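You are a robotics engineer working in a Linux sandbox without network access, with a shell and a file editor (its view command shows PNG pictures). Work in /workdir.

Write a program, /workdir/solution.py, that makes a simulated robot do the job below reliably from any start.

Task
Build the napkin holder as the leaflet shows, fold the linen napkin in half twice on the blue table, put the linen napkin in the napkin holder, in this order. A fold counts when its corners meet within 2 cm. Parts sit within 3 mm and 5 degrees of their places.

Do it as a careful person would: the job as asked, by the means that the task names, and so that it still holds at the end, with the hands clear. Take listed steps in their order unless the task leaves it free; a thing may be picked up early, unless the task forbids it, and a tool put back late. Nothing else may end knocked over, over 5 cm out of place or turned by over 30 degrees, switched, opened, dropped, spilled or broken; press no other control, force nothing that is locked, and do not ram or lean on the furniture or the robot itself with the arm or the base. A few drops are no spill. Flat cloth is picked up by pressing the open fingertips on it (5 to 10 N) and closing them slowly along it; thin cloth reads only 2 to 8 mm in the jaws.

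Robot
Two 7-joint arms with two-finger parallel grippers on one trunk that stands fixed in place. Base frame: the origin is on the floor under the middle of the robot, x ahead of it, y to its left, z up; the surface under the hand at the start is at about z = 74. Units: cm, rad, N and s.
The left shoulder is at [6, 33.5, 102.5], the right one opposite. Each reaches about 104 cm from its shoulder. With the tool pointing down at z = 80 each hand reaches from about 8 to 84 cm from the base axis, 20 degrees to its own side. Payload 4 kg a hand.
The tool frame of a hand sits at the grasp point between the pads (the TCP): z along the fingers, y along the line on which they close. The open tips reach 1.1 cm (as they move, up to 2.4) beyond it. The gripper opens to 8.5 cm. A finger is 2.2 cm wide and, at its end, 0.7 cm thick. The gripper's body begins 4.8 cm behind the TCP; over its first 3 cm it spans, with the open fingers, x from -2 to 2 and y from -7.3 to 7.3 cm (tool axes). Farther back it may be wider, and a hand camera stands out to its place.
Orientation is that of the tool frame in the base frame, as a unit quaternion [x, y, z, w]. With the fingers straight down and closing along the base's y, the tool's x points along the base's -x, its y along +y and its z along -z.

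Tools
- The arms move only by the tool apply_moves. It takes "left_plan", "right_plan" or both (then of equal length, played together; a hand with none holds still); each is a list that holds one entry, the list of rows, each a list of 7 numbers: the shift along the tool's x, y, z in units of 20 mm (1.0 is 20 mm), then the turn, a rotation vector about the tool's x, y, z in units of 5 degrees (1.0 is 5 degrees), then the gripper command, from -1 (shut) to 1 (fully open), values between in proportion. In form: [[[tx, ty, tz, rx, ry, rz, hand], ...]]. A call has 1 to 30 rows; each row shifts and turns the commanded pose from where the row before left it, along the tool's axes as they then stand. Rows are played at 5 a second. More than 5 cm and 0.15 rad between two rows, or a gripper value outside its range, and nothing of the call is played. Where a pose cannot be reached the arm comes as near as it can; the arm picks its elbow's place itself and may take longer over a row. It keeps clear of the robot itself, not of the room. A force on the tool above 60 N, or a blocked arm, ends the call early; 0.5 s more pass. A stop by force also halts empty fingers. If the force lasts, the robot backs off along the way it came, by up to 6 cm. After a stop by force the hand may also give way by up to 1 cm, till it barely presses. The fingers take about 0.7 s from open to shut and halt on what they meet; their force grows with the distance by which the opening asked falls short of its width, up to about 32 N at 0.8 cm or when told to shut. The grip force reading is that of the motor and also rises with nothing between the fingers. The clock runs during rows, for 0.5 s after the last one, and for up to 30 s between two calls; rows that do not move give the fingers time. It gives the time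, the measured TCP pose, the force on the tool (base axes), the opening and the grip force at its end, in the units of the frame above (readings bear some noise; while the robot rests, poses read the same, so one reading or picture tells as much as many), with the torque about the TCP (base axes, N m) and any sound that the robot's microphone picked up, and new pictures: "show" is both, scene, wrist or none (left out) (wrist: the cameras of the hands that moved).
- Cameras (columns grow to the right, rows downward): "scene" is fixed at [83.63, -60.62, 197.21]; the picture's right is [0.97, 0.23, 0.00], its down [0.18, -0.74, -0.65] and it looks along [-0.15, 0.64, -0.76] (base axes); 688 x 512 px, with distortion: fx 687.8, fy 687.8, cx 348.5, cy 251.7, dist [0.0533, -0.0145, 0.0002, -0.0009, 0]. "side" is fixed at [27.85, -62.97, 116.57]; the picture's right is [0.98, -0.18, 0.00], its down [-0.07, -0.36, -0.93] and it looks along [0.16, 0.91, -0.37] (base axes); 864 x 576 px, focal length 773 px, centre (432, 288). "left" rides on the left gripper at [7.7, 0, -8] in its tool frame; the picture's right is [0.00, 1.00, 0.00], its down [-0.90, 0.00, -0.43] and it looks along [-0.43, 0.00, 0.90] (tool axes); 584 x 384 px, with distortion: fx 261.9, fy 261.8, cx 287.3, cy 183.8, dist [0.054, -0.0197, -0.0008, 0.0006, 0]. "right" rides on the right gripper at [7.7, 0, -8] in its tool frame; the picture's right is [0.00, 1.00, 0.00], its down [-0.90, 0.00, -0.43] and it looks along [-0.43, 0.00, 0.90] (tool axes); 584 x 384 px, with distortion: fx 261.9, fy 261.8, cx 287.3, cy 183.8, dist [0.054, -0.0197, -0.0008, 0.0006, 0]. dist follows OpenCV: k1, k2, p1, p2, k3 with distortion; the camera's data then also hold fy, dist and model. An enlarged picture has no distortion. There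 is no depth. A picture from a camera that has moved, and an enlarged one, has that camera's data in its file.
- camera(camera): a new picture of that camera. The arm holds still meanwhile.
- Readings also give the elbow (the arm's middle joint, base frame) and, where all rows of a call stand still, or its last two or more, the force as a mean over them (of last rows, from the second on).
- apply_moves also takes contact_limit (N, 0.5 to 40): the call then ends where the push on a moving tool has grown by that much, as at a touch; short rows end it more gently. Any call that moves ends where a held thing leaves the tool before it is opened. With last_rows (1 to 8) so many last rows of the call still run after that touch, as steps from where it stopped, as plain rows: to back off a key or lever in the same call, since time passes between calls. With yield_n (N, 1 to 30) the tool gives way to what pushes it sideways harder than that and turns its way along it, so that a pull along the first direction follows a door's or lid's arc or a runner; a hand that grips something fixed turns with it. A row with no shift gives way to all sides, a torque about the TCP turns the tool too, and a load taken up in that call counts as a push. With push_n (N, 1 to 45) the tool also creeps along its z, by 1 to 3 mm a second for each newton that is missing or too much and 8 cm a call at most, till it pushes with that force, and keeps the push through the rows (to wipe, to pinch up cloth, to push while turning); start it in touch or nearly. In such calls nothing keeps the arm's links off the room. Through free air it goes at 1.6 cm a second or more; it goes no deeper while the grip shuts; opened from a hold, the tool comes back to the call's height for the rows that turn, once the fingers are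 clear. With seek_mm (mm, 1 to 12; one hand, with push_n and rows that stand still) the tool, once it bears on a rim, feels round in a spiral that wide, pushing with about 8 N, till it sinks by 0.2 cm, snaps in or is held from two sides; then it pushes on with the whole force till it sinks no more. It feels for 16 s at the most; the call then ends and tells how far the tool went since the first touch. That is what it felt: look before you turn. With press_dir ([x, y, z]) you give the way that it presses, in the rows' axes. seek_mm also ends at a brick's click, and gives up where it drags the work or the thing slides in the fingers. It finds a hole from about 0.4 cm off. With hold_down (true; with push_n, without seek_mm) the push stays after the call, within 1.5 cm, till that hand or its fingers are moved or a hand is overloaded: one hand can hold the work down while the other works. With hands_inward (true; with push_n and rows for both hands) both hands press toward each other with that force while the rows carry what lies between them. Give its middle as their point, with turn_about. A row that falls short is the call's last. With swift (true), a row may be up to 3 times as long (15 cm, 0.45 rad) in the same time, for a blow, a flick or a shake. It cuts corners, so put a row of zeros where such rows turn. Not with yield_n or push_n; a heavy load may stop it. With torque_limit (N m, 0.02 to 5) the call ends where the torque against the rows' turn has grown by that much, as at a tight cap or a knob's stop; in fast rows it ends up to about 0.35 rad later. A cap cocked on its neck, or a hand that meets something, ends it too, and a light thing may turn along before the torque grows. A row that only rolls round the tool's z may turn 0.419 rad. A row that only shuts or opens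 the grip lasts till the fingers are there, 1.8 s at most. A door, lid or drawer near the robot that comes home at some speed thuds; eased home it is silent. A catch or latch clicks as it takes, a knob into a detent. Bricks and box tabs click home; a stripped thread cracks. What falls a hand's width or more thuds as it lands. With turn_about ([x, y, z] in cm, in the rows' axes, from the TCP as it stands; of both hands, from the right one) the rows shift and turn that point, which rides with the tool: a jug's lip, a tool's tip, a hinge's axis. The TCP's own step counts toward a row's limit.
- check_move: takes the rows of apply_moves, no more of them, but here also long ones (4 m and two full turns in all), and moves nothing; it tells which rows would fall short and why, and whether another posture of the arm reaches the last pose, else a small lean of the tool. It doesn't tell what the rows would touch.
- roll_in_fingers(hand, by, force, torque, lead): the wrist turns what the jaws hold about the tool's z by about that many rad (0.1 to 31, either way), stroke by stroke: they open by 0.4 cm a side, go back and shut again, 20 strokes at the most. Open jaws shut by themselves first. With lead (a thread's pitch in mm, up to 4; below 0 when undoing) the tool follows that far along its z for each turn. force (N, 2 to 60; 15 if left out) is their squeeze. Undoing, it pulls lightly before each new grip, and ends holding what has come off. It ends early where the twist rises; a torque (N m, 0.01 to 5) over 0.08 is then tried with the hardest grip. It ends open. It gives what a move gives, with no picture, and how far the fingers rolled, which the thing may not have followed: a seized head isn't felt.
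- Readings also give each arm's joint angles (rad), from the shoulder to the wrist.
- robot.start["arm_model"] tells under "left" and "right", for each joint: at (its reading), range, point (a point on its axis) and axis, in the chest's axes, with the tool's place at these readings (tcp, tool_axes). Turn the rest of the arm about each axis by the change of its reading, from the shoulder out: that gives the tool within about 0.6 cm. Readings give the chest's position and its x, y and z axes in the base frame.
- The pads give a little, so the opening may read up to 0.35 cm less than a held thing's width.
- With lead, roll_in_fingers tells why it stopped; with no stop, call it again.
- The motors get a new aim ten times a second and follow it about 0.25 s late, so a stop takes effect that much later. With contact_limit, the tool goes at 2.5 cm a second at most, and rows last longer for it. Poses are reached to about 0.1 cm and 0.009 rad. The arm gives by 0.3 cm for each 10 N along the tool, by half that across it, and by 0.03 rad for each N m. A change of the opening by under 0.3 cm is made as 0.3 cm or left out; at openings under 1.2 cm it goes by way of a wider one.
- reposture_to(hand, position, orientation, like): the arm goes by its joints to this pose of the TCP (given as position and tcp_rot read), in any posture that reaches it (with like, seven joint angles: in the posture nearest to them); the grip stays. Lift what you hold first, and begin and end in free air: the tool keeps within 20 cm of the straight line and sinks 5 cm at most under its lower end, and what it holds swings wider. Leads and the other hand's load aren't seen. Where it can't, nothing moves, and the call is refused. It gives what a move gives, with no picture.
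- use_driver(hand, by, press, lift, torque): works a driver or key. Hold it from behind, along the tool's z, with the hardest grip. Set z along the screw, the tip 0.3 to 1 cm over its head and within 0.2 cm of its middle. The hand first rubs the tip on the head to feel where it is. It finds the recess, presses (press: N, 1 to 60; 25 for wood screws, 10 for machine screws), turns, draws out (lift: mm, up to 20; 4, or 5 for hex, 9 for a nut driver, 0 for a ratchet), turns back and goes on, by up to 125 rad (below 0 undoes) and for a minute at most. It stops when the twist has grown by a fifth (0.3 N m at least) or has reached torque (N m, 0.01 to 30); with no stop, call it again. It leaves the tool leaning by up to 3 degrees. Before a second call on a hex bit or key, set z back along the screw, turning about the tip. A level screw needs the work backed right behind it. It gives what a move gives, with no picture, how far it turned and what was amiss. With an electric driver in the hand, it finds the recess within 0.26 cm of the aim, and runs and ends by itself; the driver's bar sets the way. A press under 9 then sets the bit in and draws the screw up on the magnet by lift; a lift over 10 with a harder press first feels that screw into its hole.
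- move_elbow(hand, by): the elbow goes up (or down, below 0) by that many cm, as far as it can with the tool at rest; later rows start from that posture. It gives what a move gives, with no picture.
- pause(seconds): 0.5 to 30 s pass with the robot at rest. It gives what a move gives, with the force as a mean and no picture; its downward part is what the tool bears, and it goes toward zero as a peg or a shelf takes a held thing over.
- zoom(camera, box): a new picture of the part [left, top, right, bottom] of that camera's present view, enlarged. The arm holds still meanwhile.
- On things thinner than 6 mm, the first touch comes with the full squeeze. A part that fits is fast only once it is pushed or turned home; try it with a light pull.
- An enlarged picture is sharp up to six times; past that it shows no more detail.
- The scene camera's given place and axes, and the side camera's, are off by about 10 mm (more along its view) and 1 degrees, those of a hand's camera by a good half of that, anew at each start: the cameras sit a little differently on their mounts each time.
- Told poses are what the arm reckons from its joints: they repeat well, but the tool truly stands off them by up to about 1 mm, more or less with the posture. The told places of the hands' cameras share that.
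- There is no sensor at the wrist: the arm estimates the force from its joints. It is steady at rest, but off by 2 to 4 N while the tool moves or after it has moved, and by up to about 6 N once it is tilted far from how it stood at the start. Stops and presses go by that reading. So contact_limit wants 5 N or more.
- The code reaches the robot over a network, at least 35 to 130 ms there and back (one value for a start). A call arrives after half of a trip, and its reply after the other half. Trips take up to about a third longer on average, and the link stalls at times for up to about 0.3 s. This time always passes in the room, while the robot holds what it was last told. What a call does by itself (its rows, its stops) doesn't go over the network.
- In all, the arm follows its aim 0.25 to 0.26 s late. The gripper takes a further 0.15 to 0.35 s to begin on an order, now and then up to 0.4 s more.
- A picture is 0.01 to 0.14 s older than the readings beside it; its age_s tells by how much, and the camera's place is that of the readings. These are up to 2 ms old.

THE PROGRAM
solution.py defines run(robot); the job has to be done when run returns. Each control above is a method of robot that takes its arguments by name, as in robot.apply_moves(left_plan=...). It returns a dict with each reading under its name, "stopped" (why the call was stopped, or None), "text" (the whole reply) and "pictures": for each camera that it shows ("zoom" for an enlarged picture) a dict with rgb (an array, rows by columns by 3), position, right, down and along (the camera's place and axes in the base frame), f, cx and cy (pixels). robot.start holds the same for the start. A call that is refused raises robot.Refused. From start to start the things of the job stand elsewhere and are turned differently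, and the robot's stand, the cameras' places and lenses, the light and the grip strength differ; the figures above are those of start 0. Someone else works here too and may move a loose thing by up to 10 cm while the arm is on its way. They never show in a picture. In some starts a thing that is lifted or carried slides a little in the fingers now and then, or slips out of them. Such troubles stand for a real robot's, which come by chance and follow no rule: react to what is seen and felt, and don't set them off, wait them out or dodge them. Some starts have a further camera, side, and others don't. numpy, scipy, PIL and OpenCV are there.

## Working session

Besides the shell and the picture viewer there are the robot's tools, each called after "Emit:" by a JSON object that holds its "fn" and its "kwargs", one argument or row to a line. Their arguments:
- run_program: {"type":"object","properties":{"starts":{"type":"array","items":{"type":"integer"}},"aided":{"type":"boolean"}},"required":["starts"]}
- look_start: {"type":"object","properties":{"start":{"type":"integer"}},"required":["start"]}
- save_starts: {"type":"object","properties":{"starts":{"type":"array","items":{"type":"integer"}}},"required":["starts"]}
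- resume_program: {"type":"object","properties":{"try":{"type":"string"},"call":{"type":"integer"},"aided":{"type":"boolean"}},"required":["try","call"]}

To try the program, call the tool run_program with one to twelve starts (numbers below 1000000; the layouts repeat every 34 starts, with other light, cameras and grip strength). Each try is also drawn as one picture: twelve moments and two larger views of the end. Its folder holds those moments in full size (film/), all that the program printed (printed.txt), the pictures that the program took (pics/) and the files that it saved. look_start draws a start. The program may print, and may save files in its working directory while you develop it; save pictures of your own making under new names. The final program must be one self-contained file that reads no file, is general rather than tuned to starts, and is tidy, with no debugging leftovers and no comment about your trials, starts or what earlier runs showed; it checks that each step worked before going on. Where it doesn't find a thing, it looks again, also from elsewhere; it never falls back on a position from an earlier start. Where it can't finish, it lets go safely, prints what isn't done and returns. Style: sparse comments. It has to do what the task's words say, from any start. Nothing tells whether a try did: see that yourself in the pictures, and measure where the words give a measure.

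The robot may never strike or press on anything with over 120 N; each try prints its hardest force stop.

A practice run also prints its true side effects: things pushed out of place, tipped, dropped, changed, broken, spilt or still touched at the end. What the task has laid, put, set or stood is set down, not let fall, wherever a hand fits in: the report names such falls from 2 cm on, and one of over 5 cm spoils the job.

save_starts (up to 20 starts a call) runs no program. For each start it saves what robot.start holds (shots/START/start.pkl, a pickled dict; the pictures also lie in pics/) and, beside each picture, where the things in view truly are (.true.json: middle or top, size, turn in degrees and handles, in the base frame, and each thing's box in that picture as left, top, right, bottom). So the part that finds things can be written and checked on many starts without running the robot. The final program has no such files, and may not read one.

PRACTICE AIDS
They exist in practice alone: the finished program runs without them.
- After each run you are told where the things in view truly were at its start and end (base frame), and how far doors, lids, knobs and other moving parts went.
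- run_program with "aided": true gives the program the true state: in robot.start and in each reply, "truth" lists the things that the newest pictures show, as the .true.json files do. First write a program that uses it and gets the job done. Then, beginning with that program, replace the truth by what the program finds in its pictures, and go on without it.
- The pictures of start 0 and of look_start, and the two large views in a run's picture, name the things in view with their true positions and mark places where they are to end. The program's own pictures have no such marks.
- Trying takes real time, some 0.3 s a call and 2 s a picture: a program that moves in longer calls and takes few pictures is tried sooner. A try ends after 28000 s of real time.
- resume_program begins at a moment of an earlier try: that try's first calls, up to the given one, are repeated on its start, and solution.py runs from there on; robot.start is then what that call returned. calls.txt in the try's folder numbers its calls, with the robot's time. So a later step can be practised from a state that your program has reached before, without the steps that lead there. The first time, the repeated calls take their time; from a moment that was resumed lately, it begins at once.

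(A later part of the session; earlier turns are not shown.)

Emit:
{"fn": "run_program", "kwargs": {
  "starts": [133,137],
  "aided": true
}}

```text
start 133: the program ran to its end; ended at 128 s after 79 calls; force stops 0; side effects: none; picture: runs/064_start133/film.png
truly, at the start (base frame, cm): napkin holder middle [47.4, 19.9, 74.9], turned -88.0 degrees; corner post middle [36.0, 55.2, 76.4], turned -133.0 degrees; corner post middle [34.8, 64.1, 76.4], turned -40.0 degrees; corner post middle [55.3, 43.4, 76.4], turned 180.0 degrees; corner post middle [43.2, 47.9, 76.4], turned -112.0 degrees; side slat middle [38.0, 69.6, 75.8], turned 4.0 degrees; side slat middle [30.0, 51.3, 75.8], turned 88.0 degrees; side slat middle [53.2, 57.2, 75.8], turned 52.0 degrees; linen napkin middle [44.7, 81.0, 76.0], its own corners [[46.5, 77.1, 74.1], [53.3, 74.0, 74.9], [51.3, 84.0, 76.3], [31.0, 84.4, 74.1]], 22% lying open; blue table top [58.5, 54.0, 74.0], turned 180.0 degrees; napkin holder top [47.4, 19.9, 75.8], turned -88.0 degrees; leaflet middle [76.6, 46.5, 87.3], turned -89.0 degrees
truly, at the end (base frame, cm): napkin holder middle [47.4, 19.9, 74.9], turned -88.0 degrees; corner post middle [36.0, 55.2, 76.4], turned -133.0 degrees; corner post middle [34.8, 64.1, 76.4], turned -40.0 degrees; corner post middle [55.3, 43.4, 76.4], turned 180.0 degrees; corner post middle [43.2, 47.9, 76.4], turned -112.0 degrees; side slat middle [38.0, 69.6, 75.8], turned 4.0 degrees; side slat middle [30.1, 51.8, 75.8], turned 88.0 degrees; side slat middle [53.2, 57.2, 75.8], turned 52.0 degrees; linen napkin middle [44.7, 81.0, 76.0], its own corners [[46.5, 77.1, 74.1], [53.3, 74.0, 74.9], [51.3, 84.0, 76.3], [31.0, 84.4, 74.1]], 22% lying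 open; blue table top [58.5, 54.0, 74.0], turned 180.0 degrees; napkin holder top [47.4, 19.9, 75.8], turned -88.0 degrees

start 137: the program ran to its end; ended at 111 s after 49 calls; force stops 0; side effects: none; picture: runs/064_start137/film.png
truly, at the start (base frame, cm): napkin holder middle [52.7, 14.7, 74.9], turned -83.0 degrees; corner post middle [71.6, 42.9, 76.4], turned -47.0 degrees; corner post middle [45.4, 62.6, 76.4], turned -75.0 degrees; corner post middle [49.8, 35.0, 76.4], turned -155.0 degrees; corner post middle [42.7, 48.8, 76.4], turned 73.0 degrees; side slat middle [51.8, 51.8, 75.8], turned -96.0 degrees; side slat middle [59.0, 46.3, 75.8], turned -75.0 degrees; side slat middle [66.7, 59.6, 75.8], turned -93.0 degrees; linen napkin middle [60.6, 77.9, 76.3], its own corners [[62.2, 74.8, 74.3], [63.0, 66.6, 74.1], [67.4, 72.1, 79.4], [46.5, 84.6, 74.1]], 24% lying open; blue table top [68.5, 49.0, 74.0], turned 180.0 degrees; napkin holder top [52.7, 14.7, 75.8], turned -83.0 degrees
truly, at the end (base frame, cm): napkin holder middle [52.7, 14.7, 74.9], turned -83.0 degrees; corner post middle [71.6, 42.9, 76.4], turned -47.0 degrees; corner post middle [45.4, 62.6, 76.4], turned -75.0 degrees; corner post middle [49.8, 35.0, 76.4], turned -155.0 degrees; corner post middle [42.7, 48.8, 76.4], turned 73.0 degrees; side slat middle [51.8, 51.8, 75.8], turned -96.0 degrees; side slat middle [59.0, 46.3, 75.8], turned -75.0 degrees; side slat middle [66.7, 59.6, 75.8], turned -93.0 degrees; linen napkin middle [60.6, 77.9, 76.3], its own corners [[62.2, 74.8, 74.3], [63.0, 66.6, 74.1], [67.4, 72.1, 79.4], [46.5, 84.6, 74.1]], 24% lying open; blue table top [68.5, 49.0, 74.0], turned 180.0 degrees; napkin holder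 top [52.7, 14.7, 75.8], turned -83.0 degrees
```

```bash
cd /workdir; ls; ls runs | tail -20; wc -l src/*.py; cat runs/064_start133/log.txt | cut -c1-260 | head -100
```

```text
__pycache__
crop.py
drops.py
e1.py
e2.py
ed.py
exp.py
exp_047.py
exp_cycle.py
exp_drop.py
exp_full.py
exp_reach.py
exp_scoop.py
exp_tuft.py
explib.py
fold_047.py
fold_old.py
keep.py
last.py
lib.py
log.txt
mk.sh
mock.py
mont.py
pics
posts.pkl
res.py
rl.py
rooms.pkl
runs
sc.py
seen.py
shots
solution.py
spairs.py
src
src_bak_059
src_bak_060
src_bak_061
src_bak_062
start0
states.pkl
sumry.py
t1.py
t10.py
t11.py
t12.py
t13.py
t14.py
t15.py
t16.py
t17.py
t18.py
t19.py
t2.py
t20.py
t21.py
t22.py
t23.py
t24.py
t25.py
t26.py
t27.py
t28.py
t3.py
t4.py
t5.py
t6.py
t7.py
t8.py
t9.py
tl.py
undef.py
v
061_start120
061_start126
061_start129
061_start133
062_start106
062_start111
062_start113
062_start116
062_start120
062_start133
062_start137
062_start139
062_start141
062_start144
062_start146
062_start153
063_start137
063_start144
064_start133
064_start137
   219 src/base.py
   490 src/build.py
   131 src/cloth.py
   102 src/dbg.py
   562 src/fold.py
   254 src/parts.py
    44 src/stray.py
   110 src/vision.py
  1912 total
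try 40 2.25
   TEXT right hand out of reach, approached as far as the arm can: row 12 (row 12: the arm would meet the other arm; short by 1.3 cm and 0.035 rad) [-1.93  1.03 -1.1   1.69  0.18  1.52  0.56] [ 1.2   0.69 -0.17  1.71 -0.22 -0.12  1.92] [22.01 55.77 91.97] [22.
   TEXT right hand out of reach, approached as far as the arm can: row 1 (row 1: the arm would meet the other arm; short by 4.0 cm and 0.052 rad) [-1.92  1.16 -1.11  1.68  0.27  1.49  0.51] [ 1.2   0.7  -0.17  1.71 -0.22 -0.13  1.92] [22.16 55.96 87.77] [22.52
   TEXT right hand out of reach, approached as far as the arm can: row 2 (row 2: the arm would meet the robot's body; short by 0.6 cm and 0.0 rad) [-1.89  1.39 -0.96  1.74  0.41  1.29  0.56] [ 1.2   1.12 -0.23  1.59 -0.1  -0.51  1.89] [22.21 52.26 75.96] [22.4
   TEXT right hand out of reach, approached as far as the arm can: row 1 (row 1: the arm would meet the robot's body; short by 1.2 cm and 0.017 rad) [-1.9   1.38 -0.97  1.75  0.4   1.29  0.57] [ 1.2   1.12 -0.23  1.59 -0.1  -0.51  1.89] [22.11 52.2  76.5 ] [22
   TEXT right hand out of reach, approached as far as the arm can: row 3 (row 3: the arm would meet the robot's body; short by 0.5 cm and 0.0 rad) [-1.87  1.48 -0.98  1.57  0.3   1.52  0.61] [ 1.18  1.03 -0.23  1.63 -0.1  -0.46  1.87] [22.51 53.78 78.73] [22.6
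   TEXT right hand out of reach, approached as far as the arm can: row 1 (row 1: the arm would meet the robot's body; short by 1.1 cm and 0.0 rad) [-1.88  1.49 -0.97  1.55  0.3   1.53  0.62] [ 1.18  1.03 -0.23  1.63 -0.1  -0.46  1.87] [22.3  54.22 78.48] [22.6
   TEXT right hand out of reach, approached as far as the arm can: row 1 (row 1: the arm would meet the robot's body; short by 1.5 cm and 0.0 rad) [-1.87  1.49 -0.97  1.54  0.3   1.53  0.63] [ 1.18  1.03 -0.23  1.63 -0.1  -0.46  1.87] [22.29 54.44 78.1 ] [22.6
   TEXT right hand out of reach, approached as far as the arm can: row 1 (row 1: the arm would meet the robot's body; short by 2.0 cm and 0.0 rad) [-1.87  1.5  -0.97  1.52  0.31  1.54  0.64] [ 1.18  1.03 -0.23  1.63 -0.1  -0.46  1.87] [22.26 54.76 77.78] [22.6
   TEXT right hand out of reach, approached as far as the arm can: row 1 (row 1: the arm would meet the robot's body; short by 2.4 cm and 0.0 rad) [-1.87  1.5  -0.96  1.52  0.31  1.54  0.64] [ 1.18  1.03 -0.23  1.63 -0.1  -0.46  1.87] [22.14 54.95 77.43] [22.6
   TEXT right hand out of reach, approached as far as the arm can: row 1 (row 1: the arm would meet the robot's body; short by 2.8 cm and 0.0 rad) [-1.87  1.51 -0.96  1.5   0.31  1.55  0.65] [ 1.18  1.03 -0.23  1.63 -0.1  -0.46  1.87] [22.22 55.18 77.02] [22.6
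[30s c17 v0] took w 1.15 1.15 tips [22.63 52.92 76.13] [23.01 42.87 77.61] K  top 80.5
try 40 2.1
   TEXT right hand out of reach, approached as far as the arm can: row 1 (row 1: the arm would meet the robot's body; short by 3.3 cm and 0.017 rad) [-1.89  1.4  -1.01  1.58  0.3   1.52  0.59] [ 1.18  1.03 -0.23  1.63 -0.1  -0.46  1.87] [22.16 55.32 80.81] [22
   TEXT right hand out of reach, approached as far as the arm can: row 1 (row 1: the arm would meet the robot's body; short by 4.9 cm and 0.017 rad) [-1.9   1.29 -1.05  1.64  0.28  1.51  0.56] [ 1.18  1.03 -0.23  1.63 -0.1  -0.46  1.87] [22.23 55.46 84.42] [22
   TEXT right hand out of reach, approached as far as the arm can: row 1 (row 1: the arm would meet the robot's body; short by 4.9 cm and 0.035 rad) [-1.92  1.18 -1.11  1.66  0.25  1.52  0.52] [ 1.18  1.03 -0.23  1.63 -0.1  -0.46  1.87] [22.15 55.73 88.27] [22
   TEXT right hand out of reach, approached as far as the arm can: row 1 (row 1: the arm would meet the robot's body; short by 4.9 cm and 0.052 rad) [-1.94  1.06 -1.16  1.68  0.22  1.53  0.5 ] [ 1.18  1.03 -0.23  1.63 -0.1  -0.46  1.87] [22.16 55.82 91.86] [22
   TEXT right hand out of reach, approached as far as the arm can: row 1 (row 1: the arm would meet the robot's body; short by 4.9 cm and 0.035 rad) [-1.92  1.17 -1.12  1.68  0.27  1.49  0.52] [ 1.18  1.03 -0.23  1.63 -0.1  -0.46  1.87] [22.37 55.96 87.74] [22
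   TEXT right hand out of reach, approached as far as the arm can: row 1 (row 1: the arm would meet the robot's body; short by 4.9 cm and 0.017 rad) [-1.9   1.25 -1.06  1.66  0.31  1.45  0.55] [ 1.18  1.03 -0.23  1.63 -0.1  -0.46  1.87] [22.52 56.12 83.74] [22
   TEXT right hand out of reach, approached as far as the arm can: row 3 (row 3: the arm would meet the robot's body; short by 0.6 cm and 0.0 rad) [-1.88  1.38 -0.97  1.74  0.4   1.3   0.56] [ 1.19  1.1  -0.23  1.6  -0.09 -0.5   1.87] [22.3  52.21 76.52] [22.4
   TEXT right hand out of reach, approached as far as the arm can: row 5 (row 5: the arm would meet the robot's body; short by 0.4 cm and 0.0 rad) [-1.87  1.49 -0.97  1.54  0.31  1.53  0.62] [ 1.16  1.04 -0.25  1.66 -0.1  -0.49  1.89] [22.42 54.45 78.12] [22.6
   TEXT right hand out of reach, approached as far as the arm can: row 1 (row 1: the arm would meet the robot's body; short by 0.9 cm and 0.0 rad) [-1.87  1.49 -0.97  1.53  0.31  1.53  0.63] [ 1.16  1.04 -0.25  1.66 -0.1  -0.49  1.89] [22.39 54.77 77.82] [22.6
   TEXT right hand out of reach, approached as far as the arm can: row 1 (row 1: the arm would meet the robot's body; short by 1.3 cm and 0.0 rad) [-1.87  1.51 -0.96  1.51  0.31  1.55  0.64] [ 1.16  1.04 -0.25  1.66 -0.1  -0.49  1.89] [22.36 54.92 77.42] [22.6
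   TEXT right hand out of reach, approached as far as the arm can: row 1 (row 1: the arm would meet the robot's body; short by 1.7 cm and 0.0 rad) [-1.86  1.51 -0.96  1.5   0.32  1.55  0.64] [ 1.16  1.04 -0.25  1.66 -0.1  -0.49  1.89] [22.28 55.17 77.01] [22.6
   TEXT right hand out of reach, approached as far as the arm can: row 1 (row 1: the arm would meet the robot's body; short by 2.1 cm and 0.0 rad) [-1.86  1.51 -0.96  1.49  0.32  1.55  0.65] [ 1.16  1.04 -0.25  1.66 -0.1  -0.49  1.89] [22.29 55.39 76.66] [22.6
   TEXT right hand out of reach, approached as far as the arm can: row 1 (row 1: the arm would meet the robot's body; short by 2.5 cm and 0.0 rad) [-1.86  1.53 -0.95  1.48  0.33  1.55  0.66] [ 1.16  1.04 -0.25  1.66 -0.1  -0.49  1.89] [22.21 55.48 76.29] [22.6
[55s c35 v1] took w 0.0 0.0 tips [22.63 53.24 75.41] [23.   41.92 77.1 ] K  top 80.5
   TEXT right hand out of reach, approached as far as the arm can: row 1 (row 1: the arm would meet the robot's body; short by 2.7 cm and 0.0 rad) [-1.85  1.52 -0.95  1.48  0.33  1.55  0.65] [ 1.16  1.04 -0.25  1.66 -0.1  -0.49  1.89] [22.25 55.53 76.03] [22.6
   TEXT right hand out of reach, approached as far as the arm can: row 1 (row 1: the arm would meet the robot's body; short by 2.3 cm and 0.0 rad) [-1.86  1.52 -0.95  1.48  0.32  1.56  0.65] [ 1.16  1.04 -0.25  1.66 -0.1  -0.49  1.89] [22.3  55.42 76.54] [22.6
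   TEXT right hand out of reach, approached as far as the arm can: row 1 (row 1: the arm would meet the robot's body; short by 1.9 cm and 0.0 rad) [-1.86  1.51 -0.95  1.5   0.32  1.54  0.65] [ 1.16  1.04 -0.25  1.66 -0.1  -0.49  1.89] [22.3  55.24 76.87] [22.6
   TEXT right hand out of reach, approached as far as the arm can: row 1 (row 1: the arm would meet the robot's body; short by 1.5 cm and 0.0 rad) [-1.86  1.51 -0.97  1.51  0.32  1.55  0.63] [ 1.16  1.04 -0.25  1.66 -0.1  -0.49  1.89] [22.34 55.02 77.27] [22.6
   TEXT right hand out of reach, approached as far as the arm can: row 1 (row 1: the arm would meet the robot's body; short by 1.0 cm and 0.0 rad) [-1.87  1.51 -0.98  1.52  0.32  1.54  0.63] [ 1.16  1.04 -0.25  1.66 -0.1  -0.49  1.89] [22.41 54.88 77.61] [22.6
   TEXT right hand out of reach, approached as far as the arm can: row 1 (row 1: the arm would meet the robot's body; short by 0.6 cm and 0.0 rad) [-1.88  1.5  -0.98  1.54  0.31  1.53  0.62] [ 1.16  1.04 -0.25  1.66 -0.1  -0.49  1.89] [22.4  54.59 77.99] [22.6
   TEXT right hand out of reach, approached as far as the arm can: row 1 (row 1: the arm would meet the robot's body; short by 0.8 cm and 0.0 rad) [-1.88  1.46 -0.98  1.6   0.34  1.46  0.6 ] [ 1.16  1.04 -0.25  1.66 -0.1  -0.49  1.89] [22.3  53.83 77.54] [22.6
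   TEXT right hand out of reach, approached as far as the arm can: row 1 (row 1: the arm would meet the robot's body; short by 1.6 cm and 0.0 rad) [-1.89  1.42 -0.97  1.67  0.37  1.38  0.58] [ 1.16  1.04 -0.25  1.66 -0.1  -0.49  1.89] [22.33 52.98 77.01] [22.6
   TEXT right hand out of reach, approached as far as the arm can: row 1 (row 1: the arm would meet the robot's body; short by 2.4 cm and 0.0 rad) [-1.89  1.38 -0.98  1.75  0.4   1.29  0.56] [ 1.16  1.04 -0.25  1.66 -0.1  -0.49  1.89] [22.28 52.19 76.55] [22.6
   TEXT right hand out of reach, approached as far as the arm can: row 1 (row 1: the arm would meet the robot's body; short by 3.3 cm and 0.0 rad) [-1.88  1.4  -0.96  1.74  0.41  1.29  0.56] [ 1.16  1.04 -0.25  1.66 -0.1  -0.49  1.89] [22.39 52.36 75.62] [22.6
   TEXT right hand out of reach, approached as far as the arm can: row 2 (row 2: the arm would meet the other arm; short by 0.4 cm and 0.0 rad) [-1.93  1.16 -1.11  1.68  0.27  1.48  0.51] [ 1.18  0.81 -0.22  1.74 -0.14 -0.32  1.87] [22.31 55.9  87.79] [22.31 3
   TEXT right hand out of reach, approached as far as the arm can: row 1 (row 1: the arm would meet the other arm; short by 4.5 cm and 0.017 rad) [-1.94  1.07 -1.16  1.68  0.22  1.53  0.5 ] [ 1.17  0.81 -0.22  1.75 -0.14 -0.32  1.87] [22.19 55.92 91.9 ] [22.31
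try 40 1.95
   TEXT right hand out of reach, approached as far as the arm can: row 1 (row 1: the arm would meet the other arm; short by 2.3 cm and 0.017 rad) [-1.94  1.07 -1.16  1.68  0.22  1.53  0.5 ] [ 1.17  0.81 -0.22  1.75 -0.14 -0.32  1.87] [22.24 55.83 91.88] [22.31
   TEXT right hand out of reach, approached as far as the arm can: row 1 (row 1: the arm would meet the other arm; short by 4.5 cm and 0.017 rad) [-1.94  1.07 -1.16  1.68  0.22  1.53  0.5 ] [ 1.17  0.81 -0.22  1.75 -0.14 -0.32  1.87] [22.24 55.83 91.88] [22.31
[77s c52 v1] bumped 2 stopped in row 7 (left hand): the force  [22.97 55.09 74.61] [22.97 38.35 75.13]
   TEXT right hand out of reach, approached as far as the arm can: row 3 (row 3: the arm would meet the other arm; short by 3.7 cm and 0.017 rad) [-1.94  1.06 -1.14  1.69  0.21  1.52  0.52] [ 1.18  0.79 -0.21  1.74 -0.13 -0.29  1.85] [22.09 55.77 91.91] [22.33
try 36 2.25
[94s c62 v2] took w 0.0 0.0 tips [22.52 49.26 75.2 ] [22.51 36.03 75.18] K  top 80.5
try 33 2.25
[117s c73 v3] took w 0.0 0.0 tips [22.41 46.29 75.23] [22.44 33.1  75.29] K  top 80.5
30 [22.52 31.34 93.96] [ 1.07  0.61 -0.29  1.93 -0.09 -0.32  1.84] [18.01, -12.29, 137.1]
27 [22.45 28.21 93.93] [ 1.02  0.57 -0.32  2.04 -0.05 -0.39  1.82] [18.2, -14.01, 138.01]
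24 [22.41 25.32 93.97] [ 0.95  0.54 -0.37  2.12 -0.05 -0.42  1.83] [18.9, -16.0, 138.7]
```

```bash
cd /workdir; cat runs/064_start137/log.txt | cut -c1-260 | head -100; cat exp_scoop.py
```

```text
try 40 2.25
[20s c9 v0] took w 0.0 0.0 tips [32.5  53.23 75.29] [32.5  40.1  75.21] K  top 80.9
try 40 2.1
[44s c20 v1] took w 0.0 0.0 tips [32.68 53.26 75.23] [32.57 40.05 75.19] K  top 80.9
try 40 1.95
[58s c25 v1] bumped 2 stopped in row 7 (left hand): the force  [32.98 55.18 75.02] [32.89 38.24 74.5 ]
try 36 2.25
[78s c35 v2] took w 0.0 0.0 tips [32.55 49.32 75.18] [32.54 36.05 75.17] K  top 80.9
try 33 2.25
[102s c46 v3] took w 0.0 0.0 tips [32.44 46.27 75.13] [32.46 33.03 75.14] K  top 80.9

def run(robot):
    rig = Rig(robot); left, right = rig.left, rig.right
    T = [t for t in robot.start['truth'] if t['name'] == 'blue table'][0]
    f = Folder.__new__(Folder); f.rig = rig; f.left, f.right = f.hands = left, right; f.near = T['top'][0] - 34
    try:
        for y, beside in ((40, 2.25), (40, 2.1), (40, 1.95), (36, 2.25), (33, 2.25)):
            f.beside = beside; log('try', y, beside)
            f.scoop(y + 13.3, y, 0.1)
        if f.near < 30:
            for y in (30, 27, 24):
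                for a in (0.18,):
                    rig.move({right: [f.edge_pose(right, y, 16, 1)]}); log(y, right.p, right.q, right.read('elbow'))
    except Exception: log(traceback.format_exc())
```

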